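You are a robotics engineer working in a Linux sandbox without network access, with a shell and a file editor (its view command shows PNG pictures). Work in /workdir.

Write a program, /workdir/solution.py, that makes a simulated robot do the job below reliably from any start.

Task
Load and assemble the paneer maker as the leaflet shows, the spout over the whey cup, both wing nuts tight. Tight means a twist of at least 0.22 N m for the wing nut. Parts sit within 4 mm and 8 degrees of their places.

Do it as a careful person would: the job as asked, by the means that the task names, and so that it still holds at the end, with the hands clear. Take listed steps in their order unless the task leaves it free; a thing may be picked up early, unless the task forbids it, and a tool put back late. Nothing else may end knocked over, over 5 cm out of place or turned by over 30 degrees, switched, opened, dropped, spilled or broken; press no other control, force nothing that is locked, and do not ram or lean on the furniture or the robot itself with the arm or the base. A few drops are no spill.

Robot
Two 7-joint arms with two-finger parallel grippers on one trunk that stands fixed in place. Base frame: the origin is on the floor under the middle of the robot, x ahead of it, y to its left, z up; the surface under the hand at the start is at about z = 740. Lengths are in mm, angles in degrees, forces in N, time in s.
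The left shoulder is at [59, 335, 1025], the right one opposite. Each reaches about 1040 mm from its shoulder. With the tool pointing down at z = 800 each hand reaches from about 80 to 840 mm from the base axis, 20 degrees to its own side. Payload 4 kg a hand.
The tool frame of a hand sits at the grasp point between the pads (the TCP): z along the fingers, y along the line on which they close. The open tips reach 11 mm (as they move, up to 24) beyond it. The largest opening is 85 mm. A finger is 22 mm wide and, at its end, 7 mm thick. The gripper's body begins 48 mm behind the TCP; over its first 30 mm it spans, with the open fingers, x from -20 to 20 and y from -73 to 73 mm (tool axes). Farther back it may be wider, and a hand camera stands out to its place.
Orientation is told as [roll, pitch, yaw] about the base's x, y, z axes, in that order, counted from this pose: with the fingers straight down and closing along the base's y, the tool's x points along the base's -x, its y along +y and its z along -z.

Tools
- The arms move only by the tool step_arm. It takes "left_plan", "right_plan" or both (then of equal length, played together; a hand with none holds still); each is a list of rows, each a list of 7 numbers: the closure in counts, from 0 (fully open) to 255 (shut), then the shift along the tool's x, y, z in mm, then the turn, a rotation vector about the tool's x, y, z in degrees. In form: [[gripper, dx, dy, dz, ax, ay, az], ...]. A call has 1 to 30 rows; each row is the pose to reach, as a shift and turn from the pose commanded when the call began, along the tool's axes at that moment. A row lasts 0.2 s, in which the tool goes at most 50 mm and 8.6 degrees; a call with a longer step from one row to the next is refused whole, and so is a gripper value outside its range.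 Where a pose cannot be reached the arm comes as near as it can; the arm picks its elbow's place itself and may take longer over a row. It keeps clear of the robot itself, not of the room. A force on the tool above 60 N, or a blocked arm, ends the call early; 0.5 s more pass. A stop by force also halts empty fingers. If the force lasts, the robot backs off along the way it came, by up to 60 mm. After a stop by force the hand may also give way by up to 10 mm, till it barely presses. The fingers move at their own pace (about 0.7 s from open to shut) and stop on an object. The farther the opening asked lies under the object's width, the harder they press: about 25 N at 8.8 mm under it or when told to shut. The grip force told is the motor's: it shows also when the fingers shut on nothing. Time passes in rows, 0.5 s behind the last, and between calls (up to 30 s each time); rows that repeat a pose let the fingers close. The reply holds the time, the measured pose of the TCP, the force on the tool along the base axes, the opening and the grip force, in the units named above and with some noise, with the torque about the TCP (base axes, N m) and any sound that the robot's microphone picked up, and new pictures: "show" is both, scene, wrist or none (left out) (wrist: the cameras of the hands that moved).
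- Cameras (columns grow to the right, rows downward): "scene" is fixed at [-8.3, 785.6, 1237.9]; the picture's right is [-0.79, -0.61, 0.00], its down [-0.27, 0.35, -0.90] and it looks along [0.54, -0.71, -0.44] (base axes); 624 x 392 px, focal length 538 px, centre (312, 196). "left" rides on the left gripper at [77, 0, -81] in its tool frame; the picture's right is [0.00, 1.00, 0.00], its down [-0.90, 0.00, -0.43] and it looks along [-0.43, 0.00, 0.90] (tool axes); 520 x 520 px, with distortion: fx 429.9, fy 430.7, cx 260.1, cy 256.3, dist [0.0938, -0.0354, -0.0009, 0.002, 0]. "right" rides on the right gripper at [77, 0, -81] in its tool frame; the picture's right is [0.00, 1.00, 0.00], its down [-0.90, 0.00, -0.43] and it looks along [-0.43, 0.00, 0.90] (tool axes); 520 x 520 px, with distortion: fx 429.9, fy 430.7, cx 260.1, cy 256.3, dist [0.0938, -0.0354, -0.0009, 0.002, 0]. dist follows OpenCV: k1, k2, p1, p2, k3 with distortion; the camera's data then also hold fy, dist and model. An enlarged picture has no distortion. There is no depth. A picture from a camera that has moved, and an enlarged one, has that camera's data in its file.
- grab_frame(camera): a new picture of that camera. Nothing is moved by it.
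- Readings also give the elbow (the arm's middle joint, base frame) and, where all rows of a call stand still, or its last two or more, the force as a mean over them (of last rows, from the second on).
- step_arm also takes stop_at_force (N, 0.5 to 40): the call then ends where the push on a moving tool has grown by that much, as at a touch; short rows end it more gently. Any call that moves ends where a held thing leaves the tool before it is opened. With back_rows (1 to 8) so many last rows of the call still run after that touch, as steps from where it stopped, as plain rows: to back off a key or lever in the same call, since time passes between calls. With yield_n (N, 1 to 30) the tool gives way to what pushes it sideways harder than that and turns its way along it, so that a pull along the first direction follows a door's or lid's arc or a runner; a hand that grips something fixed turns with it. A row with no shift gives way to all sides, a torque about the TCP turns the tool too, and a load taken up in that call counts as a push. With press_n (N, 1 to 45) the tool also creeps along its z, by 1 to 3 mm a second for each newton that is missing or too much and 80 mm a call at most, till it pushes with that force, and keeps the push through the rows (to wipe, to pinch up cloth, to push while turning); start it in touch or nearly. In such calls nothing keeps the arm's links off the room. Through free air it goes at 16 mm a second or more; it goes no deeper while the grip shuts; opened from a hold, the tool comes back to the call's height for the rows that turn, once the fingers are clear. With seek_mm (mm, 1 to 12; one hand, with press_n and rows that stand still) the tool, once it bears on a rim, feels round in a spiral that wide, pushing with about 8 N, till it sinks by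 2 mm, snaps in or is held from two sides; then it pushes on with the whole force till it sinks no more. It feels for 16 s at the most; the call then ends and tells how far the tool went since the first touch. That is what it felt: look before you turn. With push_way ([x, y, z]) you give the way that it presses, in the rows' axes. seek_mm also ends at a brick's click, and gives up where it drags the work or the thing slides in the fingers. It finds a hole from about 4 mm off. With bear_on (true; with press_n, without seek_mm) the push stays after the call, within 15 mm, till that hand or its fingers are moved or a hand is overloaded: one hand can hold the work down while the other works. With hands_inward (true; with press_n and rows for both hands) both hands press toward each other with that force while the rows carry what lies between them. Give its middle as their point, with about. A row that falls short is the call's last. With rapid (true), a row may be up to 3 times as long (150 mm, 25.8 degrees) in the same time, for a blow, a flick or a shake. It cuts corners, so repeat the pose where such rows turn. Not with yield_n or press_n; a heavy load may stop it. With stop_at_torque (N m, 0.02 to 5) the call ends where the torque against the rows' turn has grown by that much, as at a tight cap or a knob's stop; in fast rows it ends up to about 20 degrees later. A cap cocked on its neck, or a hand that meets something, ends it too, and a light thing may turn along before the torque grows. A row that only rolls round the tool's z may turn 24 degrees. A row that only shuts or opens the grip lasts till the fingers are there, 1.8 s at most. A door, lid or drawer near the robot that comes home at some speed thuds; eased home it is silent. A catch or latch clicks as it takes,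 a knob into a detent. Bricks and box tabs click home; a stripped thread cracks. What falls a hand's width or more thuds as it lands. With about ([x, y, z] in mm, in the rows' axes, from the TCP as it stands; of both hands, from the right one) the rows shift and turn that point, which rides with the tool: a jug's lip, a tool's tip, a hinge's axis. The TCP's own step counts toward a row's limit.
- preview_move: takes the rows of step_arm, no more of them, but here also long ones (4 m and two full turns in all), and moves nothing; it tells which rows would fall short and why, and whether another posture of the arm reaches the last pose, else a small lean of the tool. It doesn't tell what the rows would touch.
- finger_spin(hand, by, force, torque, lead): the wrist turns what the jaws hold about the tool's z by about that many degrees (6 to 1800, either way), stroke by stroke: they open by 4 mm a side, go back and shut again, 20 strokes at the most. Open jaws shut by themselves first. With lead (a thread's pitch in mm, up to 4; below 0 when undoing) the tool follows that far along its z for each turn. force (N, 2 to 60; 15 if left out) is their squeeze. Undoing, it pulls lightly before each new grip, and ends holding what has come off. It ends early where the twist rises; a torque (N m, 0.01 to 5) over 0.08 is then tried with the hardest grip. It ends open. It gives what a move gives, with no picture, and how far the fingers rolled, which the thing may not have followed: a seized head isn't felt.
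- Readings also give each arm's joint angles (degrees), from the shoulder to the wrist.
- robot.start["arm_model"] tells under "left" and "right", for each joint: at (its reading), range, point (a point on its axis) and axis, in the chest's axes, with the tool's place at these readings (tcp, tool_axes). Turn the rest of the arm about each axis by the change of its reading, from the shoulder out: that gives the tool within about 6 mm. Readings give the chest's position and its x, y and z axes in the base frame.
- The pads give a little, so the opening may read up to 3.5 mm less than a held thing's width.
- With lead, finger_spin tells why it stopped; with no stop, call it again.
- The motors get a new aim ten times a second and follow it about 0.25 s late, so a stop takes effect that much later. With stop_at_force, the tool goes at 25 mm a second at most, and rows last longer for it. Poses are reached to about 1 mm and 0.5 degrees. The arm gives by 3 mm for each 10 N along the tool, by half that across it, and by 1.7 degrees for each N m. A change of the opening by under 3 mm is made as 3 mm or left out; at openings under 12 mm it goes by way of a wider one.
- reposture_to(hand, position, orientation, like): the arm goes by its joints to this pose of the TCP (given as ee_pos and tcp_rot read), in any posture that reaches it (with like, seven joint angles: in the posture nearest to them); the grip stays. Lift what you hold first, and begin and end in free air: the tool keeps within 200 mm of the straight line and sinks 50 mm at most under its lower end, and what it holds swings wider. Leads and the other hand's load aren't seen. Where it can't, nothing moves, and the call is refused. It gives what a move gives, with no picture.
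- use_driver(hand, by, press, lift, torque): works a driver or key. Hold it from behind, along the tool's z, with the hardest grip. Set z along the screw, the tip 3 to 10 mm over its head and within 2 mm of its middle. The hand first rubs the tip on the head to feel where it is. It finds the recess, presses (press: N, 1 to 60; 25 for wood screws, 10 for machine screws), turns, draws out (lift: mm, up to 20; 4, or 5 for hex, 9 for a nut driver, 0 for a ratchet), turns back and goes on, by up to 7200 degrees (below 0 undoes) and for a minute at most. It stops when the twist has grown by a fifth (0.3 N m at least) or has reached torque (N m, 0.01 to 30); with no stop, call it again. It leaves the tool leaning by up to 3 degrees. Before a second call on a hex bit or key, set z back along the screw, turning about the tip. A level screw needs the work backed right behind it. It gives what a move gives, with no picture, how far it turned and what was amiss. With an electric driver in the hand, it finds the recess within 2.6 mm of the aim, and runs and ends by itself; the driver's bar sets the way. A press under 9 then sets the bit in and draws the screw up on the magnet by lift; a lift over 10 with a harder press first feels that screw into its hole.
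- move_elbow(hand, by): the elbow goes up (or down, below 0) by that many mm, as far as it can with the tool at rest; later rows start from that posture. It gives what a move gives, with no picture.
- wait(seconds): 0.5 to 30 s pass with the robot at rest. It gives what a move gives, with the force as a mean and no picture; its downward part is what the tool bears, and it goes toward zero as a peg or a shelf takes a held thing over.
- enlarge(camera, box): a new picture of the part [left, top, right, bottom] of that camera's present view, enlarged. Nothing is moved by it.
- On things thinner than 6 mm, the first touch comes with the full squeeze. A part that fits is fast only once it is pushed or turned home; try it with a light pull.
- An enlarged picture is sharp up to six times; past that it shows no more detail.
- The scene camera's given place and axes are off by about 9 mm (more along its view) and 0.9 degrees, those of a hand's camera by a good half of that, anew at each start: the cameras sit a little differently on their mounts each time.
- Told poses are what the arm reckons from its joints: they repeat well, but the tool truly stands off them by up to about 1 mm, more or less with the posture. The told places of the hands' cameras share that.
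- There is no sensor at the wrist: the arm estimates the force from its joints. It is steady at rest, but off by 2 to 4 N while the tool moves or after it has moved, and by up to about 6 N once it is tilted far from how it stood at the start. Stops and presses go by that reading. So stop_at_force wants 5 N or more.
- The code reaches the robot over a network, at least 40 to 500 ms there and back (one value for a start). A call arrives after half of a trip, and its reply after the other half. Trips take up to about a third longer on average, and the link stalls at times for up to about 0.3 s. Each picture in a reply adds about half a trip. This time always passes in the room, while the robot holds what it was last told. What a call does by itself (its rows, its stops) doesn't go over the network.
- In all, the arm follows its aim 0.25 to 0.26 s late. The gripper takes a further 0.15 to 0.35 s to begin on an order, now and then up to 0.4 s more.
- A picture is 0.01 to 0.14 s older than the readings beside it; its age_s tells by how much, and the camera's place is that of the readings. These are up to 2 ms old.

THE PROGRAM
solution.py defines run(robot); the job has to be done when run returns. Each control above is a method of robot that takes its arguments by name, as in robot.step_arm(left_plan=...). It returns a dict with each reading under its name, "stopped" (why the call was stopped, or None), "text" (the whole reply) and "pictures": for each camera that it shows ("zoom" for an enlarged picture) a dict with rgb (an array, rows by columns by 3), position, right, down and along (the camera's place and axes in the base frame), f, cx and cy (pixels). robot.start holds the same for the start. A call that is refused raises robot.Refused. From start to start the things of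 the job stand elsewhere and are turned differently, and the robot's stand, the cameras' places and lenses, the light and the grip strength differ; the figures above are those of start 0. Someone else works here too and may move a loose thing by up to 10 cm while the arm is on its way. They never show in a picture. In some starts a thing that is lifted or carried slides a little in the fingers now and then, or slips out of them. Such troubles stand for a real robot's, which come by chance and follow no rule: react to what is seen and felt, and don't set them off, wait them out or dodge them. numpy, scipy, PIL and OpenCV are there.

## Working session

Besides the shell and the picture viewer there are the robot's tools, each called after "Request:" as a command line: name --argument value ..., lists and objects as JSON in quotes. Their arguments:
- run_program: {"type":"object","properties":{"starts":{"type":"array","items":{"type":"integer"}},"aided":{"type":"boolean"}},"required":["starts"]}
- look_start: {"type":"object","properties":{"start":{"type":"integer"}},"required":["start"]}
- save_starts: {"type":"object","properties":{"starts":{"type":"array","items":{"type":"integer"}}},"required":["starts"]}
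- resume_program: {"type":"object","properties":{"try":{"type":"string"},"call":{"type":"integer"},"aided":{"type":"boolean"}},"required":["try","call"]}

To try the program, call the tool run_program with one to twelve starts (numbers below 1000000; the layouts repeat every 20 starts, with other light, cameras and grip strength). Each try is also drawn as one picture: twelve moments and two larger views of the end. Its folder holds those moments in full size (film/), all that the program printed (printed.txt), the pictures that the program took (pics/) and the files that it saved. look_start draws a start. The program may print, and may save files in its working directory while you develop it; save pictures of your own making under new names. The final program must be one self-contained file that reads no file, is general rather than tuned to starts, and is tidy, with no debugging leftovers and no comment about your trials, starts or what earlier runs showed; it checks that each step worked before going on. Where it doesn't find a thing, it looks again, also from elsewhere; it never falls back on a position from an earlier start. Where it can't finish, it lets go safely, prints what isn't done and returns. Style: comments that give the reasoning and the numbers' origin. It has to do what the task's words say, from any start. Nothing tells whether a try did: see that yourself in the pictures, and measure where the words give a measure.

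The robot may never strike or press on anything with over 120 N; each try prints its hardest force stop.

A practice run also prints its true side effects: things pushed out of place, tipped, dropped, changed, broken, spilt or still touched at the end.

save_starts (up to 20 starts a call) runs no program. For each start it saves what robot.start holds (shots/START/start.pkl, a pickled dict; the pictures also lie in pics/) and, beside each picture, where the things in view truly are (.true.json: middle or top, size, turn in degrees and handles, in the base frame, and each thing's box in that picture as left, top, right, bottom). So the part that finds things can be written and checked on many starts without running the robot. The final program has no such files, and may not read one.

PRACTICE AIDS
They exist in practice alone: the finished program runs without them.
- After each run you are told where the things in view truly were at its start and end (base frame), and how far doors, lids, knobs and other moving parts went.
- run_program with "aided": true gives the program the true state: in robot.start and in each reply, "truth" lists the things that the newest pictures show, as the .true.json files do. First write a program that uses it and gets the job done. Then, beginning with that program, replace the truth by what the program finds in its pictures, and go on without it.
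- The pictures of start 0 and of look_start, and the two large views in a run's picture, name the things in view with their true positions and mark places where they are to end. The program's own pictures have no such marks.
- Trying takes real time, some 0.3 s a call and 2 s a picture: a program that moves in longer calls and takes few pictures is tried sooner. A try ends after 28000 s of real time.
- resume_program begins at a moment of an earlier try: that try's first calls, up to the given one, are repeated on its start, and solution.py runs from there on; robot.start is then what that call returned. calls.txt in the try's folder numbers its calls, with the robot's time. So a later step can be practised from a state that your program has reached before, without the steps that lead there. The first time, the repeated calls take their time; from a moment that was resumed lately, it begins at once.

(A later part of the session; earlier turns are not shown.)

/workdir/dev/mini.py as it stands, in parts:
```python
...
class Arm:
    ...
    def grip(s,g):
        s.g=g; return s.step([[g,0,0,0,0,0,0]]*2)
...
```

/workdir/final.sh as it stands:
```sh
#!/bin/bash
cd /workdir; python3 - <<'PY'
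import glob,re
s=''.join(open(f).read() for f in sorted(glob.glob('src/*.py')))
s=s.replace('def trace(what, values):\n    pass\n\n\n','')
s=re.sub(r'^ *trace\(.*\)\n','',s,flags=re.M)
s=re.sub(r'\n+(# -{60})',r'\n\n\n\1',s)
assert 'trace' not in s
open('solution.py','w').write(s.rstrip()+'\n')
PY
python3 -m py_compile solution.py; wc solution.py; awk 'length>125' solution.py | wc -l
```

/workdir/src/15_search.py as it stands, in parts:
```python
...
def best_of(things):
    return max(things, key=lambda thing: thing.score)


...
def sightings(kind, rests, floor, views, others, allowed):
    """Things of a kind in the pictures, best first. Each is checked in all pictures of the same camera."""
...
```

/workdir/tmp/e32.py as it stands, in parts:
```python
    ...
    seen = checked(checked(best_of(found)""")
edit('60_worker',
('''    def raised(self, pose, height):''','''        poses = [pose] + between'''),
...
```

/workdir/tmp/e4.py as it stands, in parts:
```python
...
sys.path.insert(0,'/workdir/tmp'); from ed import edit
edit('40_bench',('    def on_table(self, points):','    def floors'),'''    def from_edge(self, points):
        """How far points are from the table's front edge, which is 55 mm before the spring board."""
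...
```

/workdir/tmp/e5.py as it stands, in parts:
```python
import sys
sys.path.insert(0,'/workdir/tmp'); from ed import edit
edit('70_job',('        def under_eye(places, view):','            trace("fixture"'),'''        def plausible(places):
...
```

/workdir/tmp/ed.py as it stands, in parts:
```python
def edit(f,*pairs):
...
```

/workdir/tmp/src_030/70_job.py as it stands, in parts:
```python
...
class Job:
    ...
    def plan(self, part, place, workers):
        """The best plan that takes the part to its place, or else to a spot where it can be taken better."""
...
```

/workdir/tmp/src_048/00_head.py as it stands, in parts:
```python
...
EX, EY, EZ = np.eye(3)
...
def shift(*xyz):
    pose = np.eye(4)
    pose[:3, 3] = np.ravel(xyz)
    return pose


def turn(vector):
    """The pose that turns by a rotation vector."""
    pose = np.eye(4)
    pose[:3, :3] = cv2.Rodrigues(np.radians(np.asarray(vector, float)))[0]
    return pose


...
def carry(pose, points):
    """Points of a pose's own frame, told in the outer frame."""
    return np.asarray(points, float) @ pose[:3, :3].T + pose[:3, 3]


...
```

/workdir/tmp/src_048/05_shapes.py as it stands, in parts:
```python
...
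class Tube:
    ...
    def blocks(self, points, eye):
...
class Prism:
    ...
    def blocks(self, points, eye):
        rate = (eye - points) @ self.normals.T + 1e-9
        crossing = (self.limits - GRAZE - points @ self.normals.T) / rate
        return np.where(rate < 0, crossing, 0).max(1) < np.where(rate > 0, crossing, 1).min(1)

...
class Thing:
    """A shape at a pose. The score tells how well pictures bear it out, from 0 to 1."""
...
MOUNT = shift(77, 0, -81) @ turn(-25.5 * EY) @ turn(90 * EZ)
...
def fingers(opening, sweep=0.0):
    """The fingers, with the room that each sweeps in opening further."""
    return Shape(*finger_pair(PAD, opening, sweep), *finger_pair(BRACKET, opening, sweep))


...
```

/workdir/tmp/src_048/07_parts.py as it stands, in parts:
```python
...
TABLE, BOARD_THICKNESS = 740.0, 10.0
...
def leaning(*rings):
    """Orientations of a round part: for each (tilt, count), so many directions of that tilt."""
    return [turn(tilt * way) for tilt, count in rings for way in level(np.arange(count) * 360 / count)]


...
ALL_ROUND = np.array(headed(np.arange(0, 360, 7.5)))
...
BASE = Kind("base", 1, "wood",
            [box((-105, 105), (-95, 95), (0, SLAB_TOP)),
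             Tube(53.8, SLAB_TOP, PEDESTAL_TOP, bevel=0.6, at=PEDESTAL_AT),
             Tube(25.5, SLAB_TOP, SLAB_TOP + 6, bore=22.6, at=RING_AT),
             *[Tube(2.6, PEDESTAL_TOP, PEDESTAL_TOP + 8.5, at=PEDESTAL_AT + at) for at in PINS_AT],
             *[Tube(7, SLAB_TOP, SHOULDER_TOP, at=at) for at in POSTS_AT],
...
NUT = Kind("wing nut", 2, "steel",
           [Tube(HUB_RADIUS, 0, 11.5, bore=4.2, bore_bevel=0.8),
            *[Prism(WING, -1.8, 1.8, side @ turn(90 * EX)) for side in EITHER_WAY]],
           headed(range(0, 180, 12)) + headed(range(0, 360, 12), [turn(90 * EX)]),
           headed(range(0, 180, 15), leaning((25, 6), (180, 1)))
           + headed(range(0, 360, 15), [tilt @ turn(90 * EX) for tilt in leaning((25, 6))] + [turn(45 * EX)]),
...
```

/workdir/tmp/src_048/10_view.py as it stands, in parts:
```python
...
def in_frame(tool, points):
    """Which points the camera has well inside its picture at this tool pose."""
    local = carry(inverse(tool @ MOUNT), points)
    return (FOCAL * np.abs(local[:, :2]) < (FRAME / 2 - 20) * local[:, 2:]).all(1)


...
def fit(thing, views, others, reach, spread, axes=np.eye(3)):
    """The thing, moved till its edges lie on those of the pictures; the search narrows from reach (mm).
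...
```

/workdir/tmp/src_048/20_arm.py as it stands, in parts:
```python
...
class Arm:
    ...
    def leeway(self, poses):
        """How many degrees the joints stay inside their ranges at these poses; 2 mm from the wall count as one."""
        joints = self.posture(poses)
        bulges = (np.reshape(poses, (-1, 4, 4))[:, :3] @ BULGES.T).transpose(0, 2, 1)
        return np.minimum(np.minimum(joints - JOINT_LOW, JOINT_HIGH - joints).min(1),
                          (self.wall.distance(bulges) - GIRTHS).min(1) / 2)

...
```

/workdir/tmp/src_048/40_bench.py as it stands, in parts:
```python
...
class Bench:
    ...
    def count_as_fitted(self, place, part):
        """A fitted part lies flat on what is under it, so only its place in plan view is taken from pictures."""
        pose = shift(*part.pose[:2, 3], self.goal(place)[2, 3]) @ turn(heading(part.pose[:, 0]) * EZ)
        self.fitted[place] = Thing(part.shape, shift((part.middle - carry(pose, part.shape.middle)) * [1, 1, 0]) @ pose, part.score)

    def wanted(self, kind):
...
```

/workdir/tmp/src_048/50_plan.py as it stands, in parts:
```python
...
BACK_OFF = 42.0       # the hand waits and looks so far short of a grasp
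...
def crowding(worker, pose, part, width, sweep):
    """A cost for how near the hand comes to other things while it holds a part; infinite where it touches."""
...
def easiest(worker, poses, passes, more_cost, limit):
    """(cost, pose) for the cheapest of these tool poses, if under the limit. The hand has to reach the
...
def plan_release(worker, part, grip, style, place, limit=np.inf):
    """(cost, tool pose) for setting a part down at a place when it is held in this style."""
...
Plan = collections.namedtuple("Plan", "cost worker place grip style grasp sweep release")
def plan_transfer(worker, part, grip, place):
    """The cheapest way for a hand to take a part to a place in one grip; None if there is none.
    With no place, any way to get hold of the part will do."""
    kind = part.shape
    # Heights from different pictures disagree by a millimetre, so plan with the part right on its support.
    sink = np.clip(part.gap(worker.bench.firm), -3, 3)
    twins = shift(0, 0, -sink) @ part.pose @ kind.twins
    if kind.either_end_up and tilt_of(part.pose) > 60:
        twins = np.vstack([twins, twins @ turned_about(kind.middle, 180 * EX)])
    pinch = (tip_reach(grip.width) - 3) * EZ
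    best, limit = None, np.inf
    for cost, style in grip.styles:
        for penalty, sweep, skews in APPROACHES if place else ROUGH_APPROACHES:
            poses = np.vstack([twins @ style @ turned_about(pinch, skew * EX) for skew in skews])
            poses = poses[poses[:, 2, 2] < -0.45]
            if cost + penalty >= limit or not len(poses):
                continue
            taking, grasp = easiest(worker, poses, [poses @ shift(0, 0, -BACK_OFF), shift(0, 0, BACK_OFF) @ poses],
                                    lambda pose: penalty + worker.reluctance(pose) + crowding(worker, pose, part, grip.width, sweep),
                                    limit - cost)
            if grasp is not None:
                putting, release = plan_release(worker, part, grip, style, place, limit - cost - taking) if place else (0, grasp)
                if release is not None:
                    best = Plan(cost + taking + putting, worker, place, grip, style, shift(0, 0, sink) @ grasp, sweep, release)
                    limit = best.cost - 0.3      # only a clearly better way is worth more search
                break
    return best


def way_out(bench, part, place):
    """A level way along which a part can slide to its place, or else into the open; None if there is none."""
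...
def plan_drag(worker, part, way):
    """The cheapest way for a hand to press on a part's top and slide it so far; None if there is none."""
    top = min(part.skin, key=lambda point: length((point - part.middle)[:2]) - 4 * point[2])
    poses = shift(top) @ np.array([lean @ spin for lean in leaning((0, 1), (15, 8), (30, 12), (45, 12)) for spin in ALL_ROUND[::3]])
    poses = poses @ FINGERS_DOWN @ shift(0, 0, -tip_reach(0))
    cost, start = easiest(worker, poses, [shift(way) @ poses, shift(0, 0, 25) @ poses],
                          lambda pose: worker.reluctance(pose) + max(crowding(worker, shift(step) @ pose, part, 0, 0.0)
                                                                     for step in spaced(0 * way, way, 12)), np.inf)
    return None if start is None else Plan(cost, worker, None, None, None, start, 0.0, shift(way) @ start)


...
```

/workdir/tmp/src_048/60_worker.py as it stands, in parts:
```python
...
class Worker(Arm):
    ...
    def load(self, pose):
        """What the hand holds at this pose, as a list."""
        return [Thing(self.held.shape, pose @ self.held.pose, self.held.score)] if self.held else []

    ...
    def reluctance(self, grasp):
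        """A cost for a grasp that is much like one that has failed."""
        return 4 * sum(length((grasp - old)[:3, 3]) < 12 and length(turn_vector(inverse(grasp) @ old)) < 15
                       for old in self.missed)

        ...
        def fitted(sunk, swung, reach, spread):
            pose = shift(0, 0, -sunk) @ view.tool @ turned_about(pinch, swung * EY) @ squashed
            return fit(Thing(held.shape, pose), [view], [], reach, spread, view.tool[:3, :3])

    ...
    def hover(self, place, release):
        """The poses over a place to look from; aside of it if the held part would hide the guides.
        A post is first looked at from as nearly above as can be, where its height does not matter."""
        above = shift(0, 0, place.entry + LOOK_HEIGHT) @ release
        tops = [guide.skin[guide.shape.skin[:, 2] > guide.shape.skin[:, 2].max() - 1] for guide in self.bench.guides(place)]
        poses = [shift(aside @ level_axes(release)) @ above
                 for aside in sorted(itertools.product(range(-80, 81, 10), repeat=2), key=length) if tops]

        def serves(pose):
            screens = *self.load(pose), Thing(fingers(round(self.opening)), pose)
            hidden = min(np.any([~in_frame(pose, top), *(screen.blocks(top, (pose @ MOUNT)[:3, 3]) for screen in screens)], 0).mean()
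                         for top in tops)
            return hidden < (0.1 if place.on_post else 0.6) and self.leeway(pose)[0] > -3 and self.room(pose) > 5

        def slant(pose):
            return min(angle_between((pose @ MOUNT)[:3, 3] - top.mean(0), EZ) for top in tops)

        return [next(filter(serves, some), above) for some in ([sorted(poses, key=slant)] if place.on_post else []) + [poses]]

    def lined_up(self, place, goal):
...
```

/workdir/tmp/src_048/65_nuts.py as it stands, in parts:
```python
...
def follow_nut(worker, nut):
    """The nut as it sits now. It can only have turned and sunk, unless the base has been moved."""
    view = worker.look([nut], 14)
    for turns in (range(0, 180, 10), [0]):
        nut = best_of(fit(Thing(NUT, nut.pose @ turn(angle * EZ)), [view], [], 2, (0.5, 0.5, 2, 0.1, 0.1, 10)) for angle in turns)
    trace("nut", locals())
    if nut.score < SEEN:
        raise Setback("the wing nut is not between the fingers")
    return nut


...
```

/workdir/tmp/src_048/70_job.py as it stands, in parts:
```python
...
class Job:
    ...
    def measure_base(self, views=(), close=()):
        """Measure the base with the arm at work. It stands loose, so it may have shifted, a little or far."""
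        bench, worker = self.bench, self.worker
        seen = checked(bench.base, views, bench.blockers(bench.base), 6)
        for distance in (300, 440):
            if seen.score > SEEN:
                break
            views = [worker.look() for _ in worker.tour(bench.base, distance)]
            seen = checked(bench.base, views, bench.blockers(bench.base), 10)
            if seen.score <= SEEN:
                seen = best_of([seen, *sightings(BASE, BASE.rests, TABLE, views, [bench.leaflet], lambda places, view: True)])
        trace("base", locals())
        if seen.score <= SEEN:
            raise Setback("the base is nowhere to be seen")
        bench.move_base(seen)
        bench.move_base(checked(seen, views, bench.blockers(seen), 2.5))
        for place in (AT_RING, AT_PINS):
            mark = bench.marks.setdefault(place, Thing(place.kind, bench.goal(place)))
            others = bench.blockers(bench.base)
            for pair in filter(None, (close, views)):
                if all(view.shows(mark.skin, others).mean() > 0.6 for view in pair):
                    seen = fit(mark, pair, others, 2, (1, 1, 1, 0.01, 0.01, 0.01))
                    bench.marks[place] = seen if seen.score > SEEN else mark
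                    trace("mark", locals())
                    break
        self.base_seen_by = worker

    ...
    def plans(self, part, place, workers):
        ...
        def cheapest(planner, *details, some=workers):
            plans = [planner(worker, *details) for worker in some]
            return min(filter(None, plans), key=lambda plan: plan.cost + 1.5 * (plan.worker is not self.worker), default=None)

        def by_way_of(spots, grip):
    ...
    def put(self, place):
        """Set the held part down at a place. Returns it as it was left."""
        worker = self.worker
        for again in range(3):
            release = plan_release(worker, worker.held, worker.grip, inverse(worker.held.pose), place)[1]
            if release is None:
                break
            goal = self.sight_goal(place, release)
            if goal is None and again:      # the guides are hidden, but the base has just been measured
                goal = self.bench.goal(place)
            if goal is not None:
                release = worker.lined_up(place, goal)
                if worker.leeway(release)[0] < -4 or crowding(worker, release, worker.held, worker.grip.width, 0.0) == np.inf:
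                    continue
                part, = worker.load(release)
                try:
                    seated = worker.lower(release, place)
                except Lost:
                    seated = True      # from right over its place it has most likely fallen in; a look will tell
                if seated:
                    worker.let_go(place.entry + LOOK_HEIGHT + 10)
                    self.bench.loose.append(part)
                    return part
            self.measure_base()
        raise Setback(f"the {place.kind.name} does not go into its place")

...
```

```bash
cd /workdir && python3 - <<'EOF'
import sys; sys.path.insert(0,'/workdir/tmp')
from ed import edit
edit('40_bench','''        self.fitted[place] = Thing(part.shape, shift((part.middle - carry(pose, part.shape.middle)) * [1, 1, 0]) @ pose, part.score)
''','''        pose = shift((part.middle - carry(pose, part.shape.middle)) * [1, 1, 0]) @ pose
        self.fitted[place] = Thing(part.shape, pose, part.score)
''')
edit('50_plan','''            taking, grasp = easiest(worker, poses, [poses @ shift(0, 0, -BACK_OFF), shift(0, 0, BACK_OFF) @ poses],
                                    lambda pose: penalty + worker.reluctance(pose) + crowding(worker, pose, part, grip.width, sweep),
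                                    limit - cost)
            if grasp is not None:
                putting, release = plan_release(worker, part, grip, style, place, limit - cost - taking) if place else (0, grasp)
                if release is not None:
                    best = Plan(cost + taking + putting, worker, place, grip, style, shift(0, 0, sink) @ grasp, sweep, release)
                    limit = best.cost - 0.3      # only a clearly better way is worth more search
                break
''','''            taking, grasp = easiest(
                worker, poses, [poses @ shift(0, 0, -BACK_OFF), shift(0, 0, BACK_OFF) @ poses],
                lambda pose: penalty + worker.reluctance(pose) + crowding(worker, pose, part, grip.width, sweep),
                limit - cost)
            if grasp is None:
                continue
            spare = limit - cost - taking
            putting, release = plan_release(worker, part, grip, style, place, spare) if place else (0, grasp)
            if release is not None:
                best = Plan(cost + taking + putting, worker, place, grip, style, shift(0, 0, sink) @ grasp, sweep, release)
                limit = best.cost - 0.3      # only a clearly better way is worth more search
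            break
''','''    poses = shift(top) @ np.array([lean @ spin for lean in leaning((0, 1), (15, 8), (30, 12), (45, 12)) for spin in ALL_ROUND[::3]])
''','''    leans = leaning((0, 1), (15, 8), (30, 12), (45, 12))
    poses = shift(top) @ np.array([lean @ spin for lean in leans for spin in ALL_ROUND[::3]])
''')
edit('60_worker','''            screens = *self.load(pose), Thing(fingers(round(self.opening)), pose)
            hidden = min(np.any([~in_frame(pose, top), *(screen.blocks(top, (pose @ MOUNT)[:3, 3]) for screen in screens)], 0).mean()
''','''            eye, screens = (pose @ MOUNT)[:3, 3], [*self.load(pose), Thing(fingers(round(self.opening)), pose)]
            hidden = min(np.any([~in_frame(pose, top), *(screen.blocks(top, eye) for screen in screens)], 0).mean()
''','''        return [next(filter(serves, some), above) for some in ([sorted(poses, key=slant)] if place.on_post else []) + [poses]]
''','''        choices = [sorted(poses, key=slant), poses] if place.on_post else [poses]
        return [next(filter(serves, some), above) for some in choices]
''')
edit('65_nuts','''        nut = best_of(fit(Thing(NUT, nut.pose @ turn(angle * EZ)), [view], [], 2, (0.5, 0.5, 2, 0.1, 0.1, 10)) for angle in turns)
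''','''        nut = best_of(fit(Thing(NUT, nut.pose @ turn(angle * EZ)), [view], [], 2, (0.5, 0.5, 2, 0.1, 0.1, 10))
                      for angle in turns)
''')
edit('70_job','''                seen = best_of([seen, *sightings(BASE, BASE.rests, TABLE, views, [bench.leaflet], lambda places, view: True)])
''','''                anywhere = sightings(BASE, BASE.rests, TABLE, views, [bench.leaflet], lambda places, view: True)
                seen = best_of([seen, *anywhere])
''','''            plans = [planner(worker, *details) for worker in some]
            return min(filter(None, plans), key=lambda plan: plan.cost + 1.5 * (plan.worker is not self.worker), default=None)
''','''            plans = filter(None, [planner(worker, *details) for worker in some])
            return min(plans, key=lambda plan: plan.cost + 1.5 * (plan.worker is not self.worker), default=None)
''','''                if worker.leeway(release)[0] < -4 or crowding(worker, release, worker.held, worker.grip.width, 0.0) == np.inf:
''','''                if (worker.leeway(release)[0] < -4
                        or crowding(worker, release, worker.held, worker.grip.width, 0.0) == np.inf):
''')
EOF
./final.sh; cat src/30_calib.py | sed -n 1,146p | cut -c1-130
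```

```text
  2241  14639 116798 solution.py
0

# ---------------------------------------------------------------- calibration

CLEAR_HEIGHT = 1060.0     # TCP height that clears posts (212 over the table) and leaflet (275)
LEAFLET_TINT = 0.13, -0.28      # of its dark print, as View.tints has it for an average camera


def aimed_at(target, direction, distance, roll):
    """The tool pose whose camera looks at the target along a direction."""
    camera = turn(swing(-EZ, direction)) @ turn(roll * EZ) @ FINGERS_DOWN @ turn(90 * EZ)
    camera[:3, 3] = target - distance * unit(direction)
    return camera @ inverse(MOUNT)


def match_features(views, least):
    """Image directions (points, views, 2) of the features that at least so many views share; NaN: unseen."""
    sift, matcher = cv2.SIFT_create(1200, enable_precise_upscale=True), cv2.BFMatcher()
    pixels, marks = [], []
    for view in views:
        keys, described = sift.detectAndCompute(cv2.cvtColor(view.rgb, cv2.COLOR_RGB2GRAY), None)
        pixels.append(np.array([key.pt for key in keys]))
        marks.append(described)
    tracks = {}
    for i, j in itertools.combinations(range(len(views)), 2):
        if min(len(pixels[i]), len(pixels[j])) < 2:
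            continue
        for best, second in matcher.knnMatch(marks[i], marks[j], k=2):
            if best.distance > 0.7 * second.distance:
                continue
            a, b = (i, best.queryIdx), (j, best.trainIdx)
            across = unit(np.cross(views[i].rays(pixels[i][a[1]]), views[j].rays(pixels[j][b[1]])))
            if abs(across @ (views[i].eye - views[j].eye)) < 25:     # true rays pass close by each other
                joined = tracks.get(a, frozenset([a])) | tracks.get(b, frozenset([b]))
                tracks.update(dict.fromkeys(joined, joined))
    tracks = [t for t in set(tracks.values()) if len(t) == len(dict(t)) >= least]
    seen = np.full((len(tracks), len(views), 2), np.nan)
    for row, track in zip(seen, tracks):
        for i, k in track:
            row[i] = (pixels[i][k] - views[i].centre) / views[i].focal
    return seen


def adjust_camera(views, motions, least):
    """Bundle adjustment. Returns the errors of the camera's told place and of the joints' zeros, and the
    features' places. motions: how the joints moved the hand at each view."""
    seen = match_features(views, least)
    # The mount is off by some 5 mm, more along its view, and 0.5 degrees. The joints' zeros put the tool
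    # off by about 1 mm, which is 0.08 degrees at arm's length. A single pose is steady to 0.1 mm.
    spread = np.r_[5.0, 5.0, 10.0, [0.5] * 3, [0.08] * 7, ([0.1] * 3 + [0.015] * 3) * len(views)]

    def misses(x):
        shown = ~np.isnan(seen[..., 0])
        cameras = np.array([shift_and_turn(x[6:13] @ motion) @ view.told @ shift_and_turn(x[:6] + own)
                            for view, motion, own in zip(views, motions, x[13:].reshape(-1, 6))])
        axes, eyes = cameras[:, :3, :3], cameras[:, :3, 3]
        flat = np.nan_to_num(seen)
        rays = unit(np.einsum("vij,nvj->nvi", axes, np.dstack([flat, np.ones(shown.shape)])))
        across = (np.eye(3) - rays[..., None] * rays[..., None, :]) * shown[..., None, None]
        points = np.linalg.solve(across.sum(1) + 1e-9 * np.eye(3), np.einsum("nvij,vj->ni", across, eyes)[..., None])[..., 0]
        local = np.einsum("vji,nvj->nvi", axes, points[:, None] - eyes)
        return FOCAL * (local[..., :2] / local[..., 2:] - flat) * shown[..., None], points

    x = np.zeros(len(spread))
    for limit in (30, 3, 1, 0.6):      # pixels; good features miss by 0.2
        if len(seen) >= 20:
            seen = seen[np.abs(misses(x)[0]).max((1, 2)) < limit]
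        if len(seen) < 20:
            raise Setback("too few features to calibrate the camera")
        shown = ~np.isnan(seen)
        x = least_squares(lambda x: np.r_[misses(x)[0][shown] / 0.3, x / spread], x,
                          x_scale=spread, loss="soft_l1", f_scale=3, max_nfev=12).x
    return x[:6], x[6:13], misses(x)[1]


def calibration_poses(arm, target, count):
    """Reachable poses high over the work that look at the target in the most different ways."""
    outward = heading(target - arm.shoulder * [1, 0.5, 1])
    poses = np.array([aimed_at(target, level(outward + side) - np.tan(np.radians(down)) * EZ, distance, roll)
                      for side, down, distance, roll in itertools.product(
                          (-36, -18, 0, 18, 36), (30, 45, 60), (380, 460), range(0, 360, 20))])
    joints = arm.posture(poses)
    poses = poses[(arm.leeway(poses) > 0) & (poses[:, 2, 3] > CLEAR_HEIGHT) & (np.abs(joints[:, 4]) < 100)
                  & (arm.sign * poses[:, 1, 3] > -150) & (joints[:, 0] < 55)]
    if len(poses) < count:
        raise Setback("the leaflet is out of sight")
    apart = np.linalg.norm(poses[:, None, :3, :3] - poses[None, :, :3, :3], axis=(2, 3))
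    apart += np.linalg.norm(poses[:, None, :3, 3] - poses[None, :, :3, 3], axis=2) / 200
    chosen = [int(apart.sum(1).argmax())]
    while len(chosen) < count:
        chosen.append(int(apart[chosen].min(0).argmax()))
    return sorted(poses[chosen], key=lambda pose: arm.posture(pose)[0, 6])


def colour_cast(leaflet, views):
    """How far the leaflet's tint is off its own. Only its darkest quarter counts, as bare paper may be overexposed."""
    face = carry(leaflet.pose, list(itertools.product(range(-200, 201, 6), range(20, 291, 6), [0])))
    tints = np.vstack([sample(view.tints, view.project(face)[None])[0][view.shows(face)] for view in views])
    return tints[tints[:, 2] <= np.percentile(tints[:, 2], 25), :2].mean(0) - LEAFLET_TINT


def calibrate(arm):
    """Find the errors of camera and joints, and the camera's tint, from the leaflet. Returns points of its print."""
    views, motions, offsets = [], [], []

    def look_from(poses):
        for pose in poses:
            if arm.reposture(pose):
                told = arm.pose[:3, 3]
                views.append(arm.look())
                motions.append(arm.joint_motions())
                offsets.append(views[-1].tool[:3, 3] - told)

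    for aside in (0, 90, -90):
        # Two looks across the table show roughly where the leaflet stands.
        look_from(shift(520, arm.sign * (y + aside), 1120) @ turn(-arm.sign * y / 10 * EZ) @ turn(-25 * EY)
                  @ FINGERS_DOWN @ turn(-arm.sign * 30 * EZ) for y in (190, 90))
        with contextlib.suppress(Setback):
            look_from(calibration_poses(arm, np.median(adjust_camera(views, motions, 2)[2], 0), 6)[::-1])
            error, zero_errors, points = adjust_camera(views, motions, 3)
            break
    else:
        raise Setback("the leaflet is nowhere to be seen")
    cast = colour_cast(leaflet_from(points), views)
    look_from([arm.parking])      # a quite different direction tells the camera's offset from its seat
    rates = np.vstack([np.hstack([np.eye(3), view.told[:3, :3]]) for view in views])
    offset, seat = np.linalg.lstsq(rates, np.ravel(offsets), rcond=None)[0].reshape(2, 3)
    arm.camera, arm.zero_errors = Camera(offset, seat, error, cast), zero_errors
    return points


def leaflet_from(points):
    """The leaflet, from points of its print: it lies in their plane and stands on the table."""
    points = points[points[:, 2] > TABLE + 25]
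    trios = points[np.random.default_rng(0).integers(len(points), size=(200, 3))]
    normals = unit(np.cross(trios[:, 1] - trios[:, 0], trios[:, 2] - trios[:, 0]))
    near = np.abs(normals @ points.T - (normals * trios[:, 0]).sum(1, keepdims=True)) < 3
    points = points[near[(near.sum(1) * normals.any(1)).argmax()]]
    middle = points.mean(0)
    normal = np.linalg.svd(points - middle, full_matrices=False)[2][2]
    normal *= np.sign(normal[2])
    right = unit(np.cross(EZ, normal))
    up = np.cross(normal, right)
    pose = shift(middle + right * np.percentile((points - middle) @ right, (1, 99)).mean()
                 + up * (TABLE - middle[2]) / up[2])
    pose[:3, :3] = np.column_stack([right, up, normal])
    return Thing(LEAFLET, pose)
```

```bash
cd /workdir && ./final.sh && rm -rf tmp/src_049 && cp -r src tmp/src_049 && cp solution.py tmp/solution_049.py && python3 -c "import solution" && grep -c trace solution.py; tail -28 solution.py; ls runs | sed 's/.*start//' | sort -n | uniq | tail -12 | tr '\n' ' '
```

```text
  2241  14639 116798 solution.py
0
0
            self.fit_part(place)
        for place in PLACES[-2:]:
            self.tighten(place)

    def undone(self):
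        return ([f"fitting a {place.kind.name}" for place in PLACES if place not in self.bench.fitted]
                + ["tightening a wing nut"] * (NUT.count - self.tight_nuts))

    def clear_hands(self):
        """Lay down what is still held, and draw the hand back."""
        for lay_down in (self.put_aside, self.worker.put_down_here):
            if self.worker.held:
                with contextlib.suppress(Setback):
                    lay_down()
        try:
            self.worker.park()
        except Setback as why:
            print(f"The hand is not drawn back, as {why}.")


def run(robot):
    job = Job(robot)
    try:
        job.do()
        print("The paneer maker is loaded and assembled, and both wing nuts are tight.")
    except Setback as why:
        print(f"Stopped, as {why}. Not done: {', '.join(job.undone())}.")
    job.clear_hands()
252 253 254 255 256 257 258 259 261 264 266 267 
```

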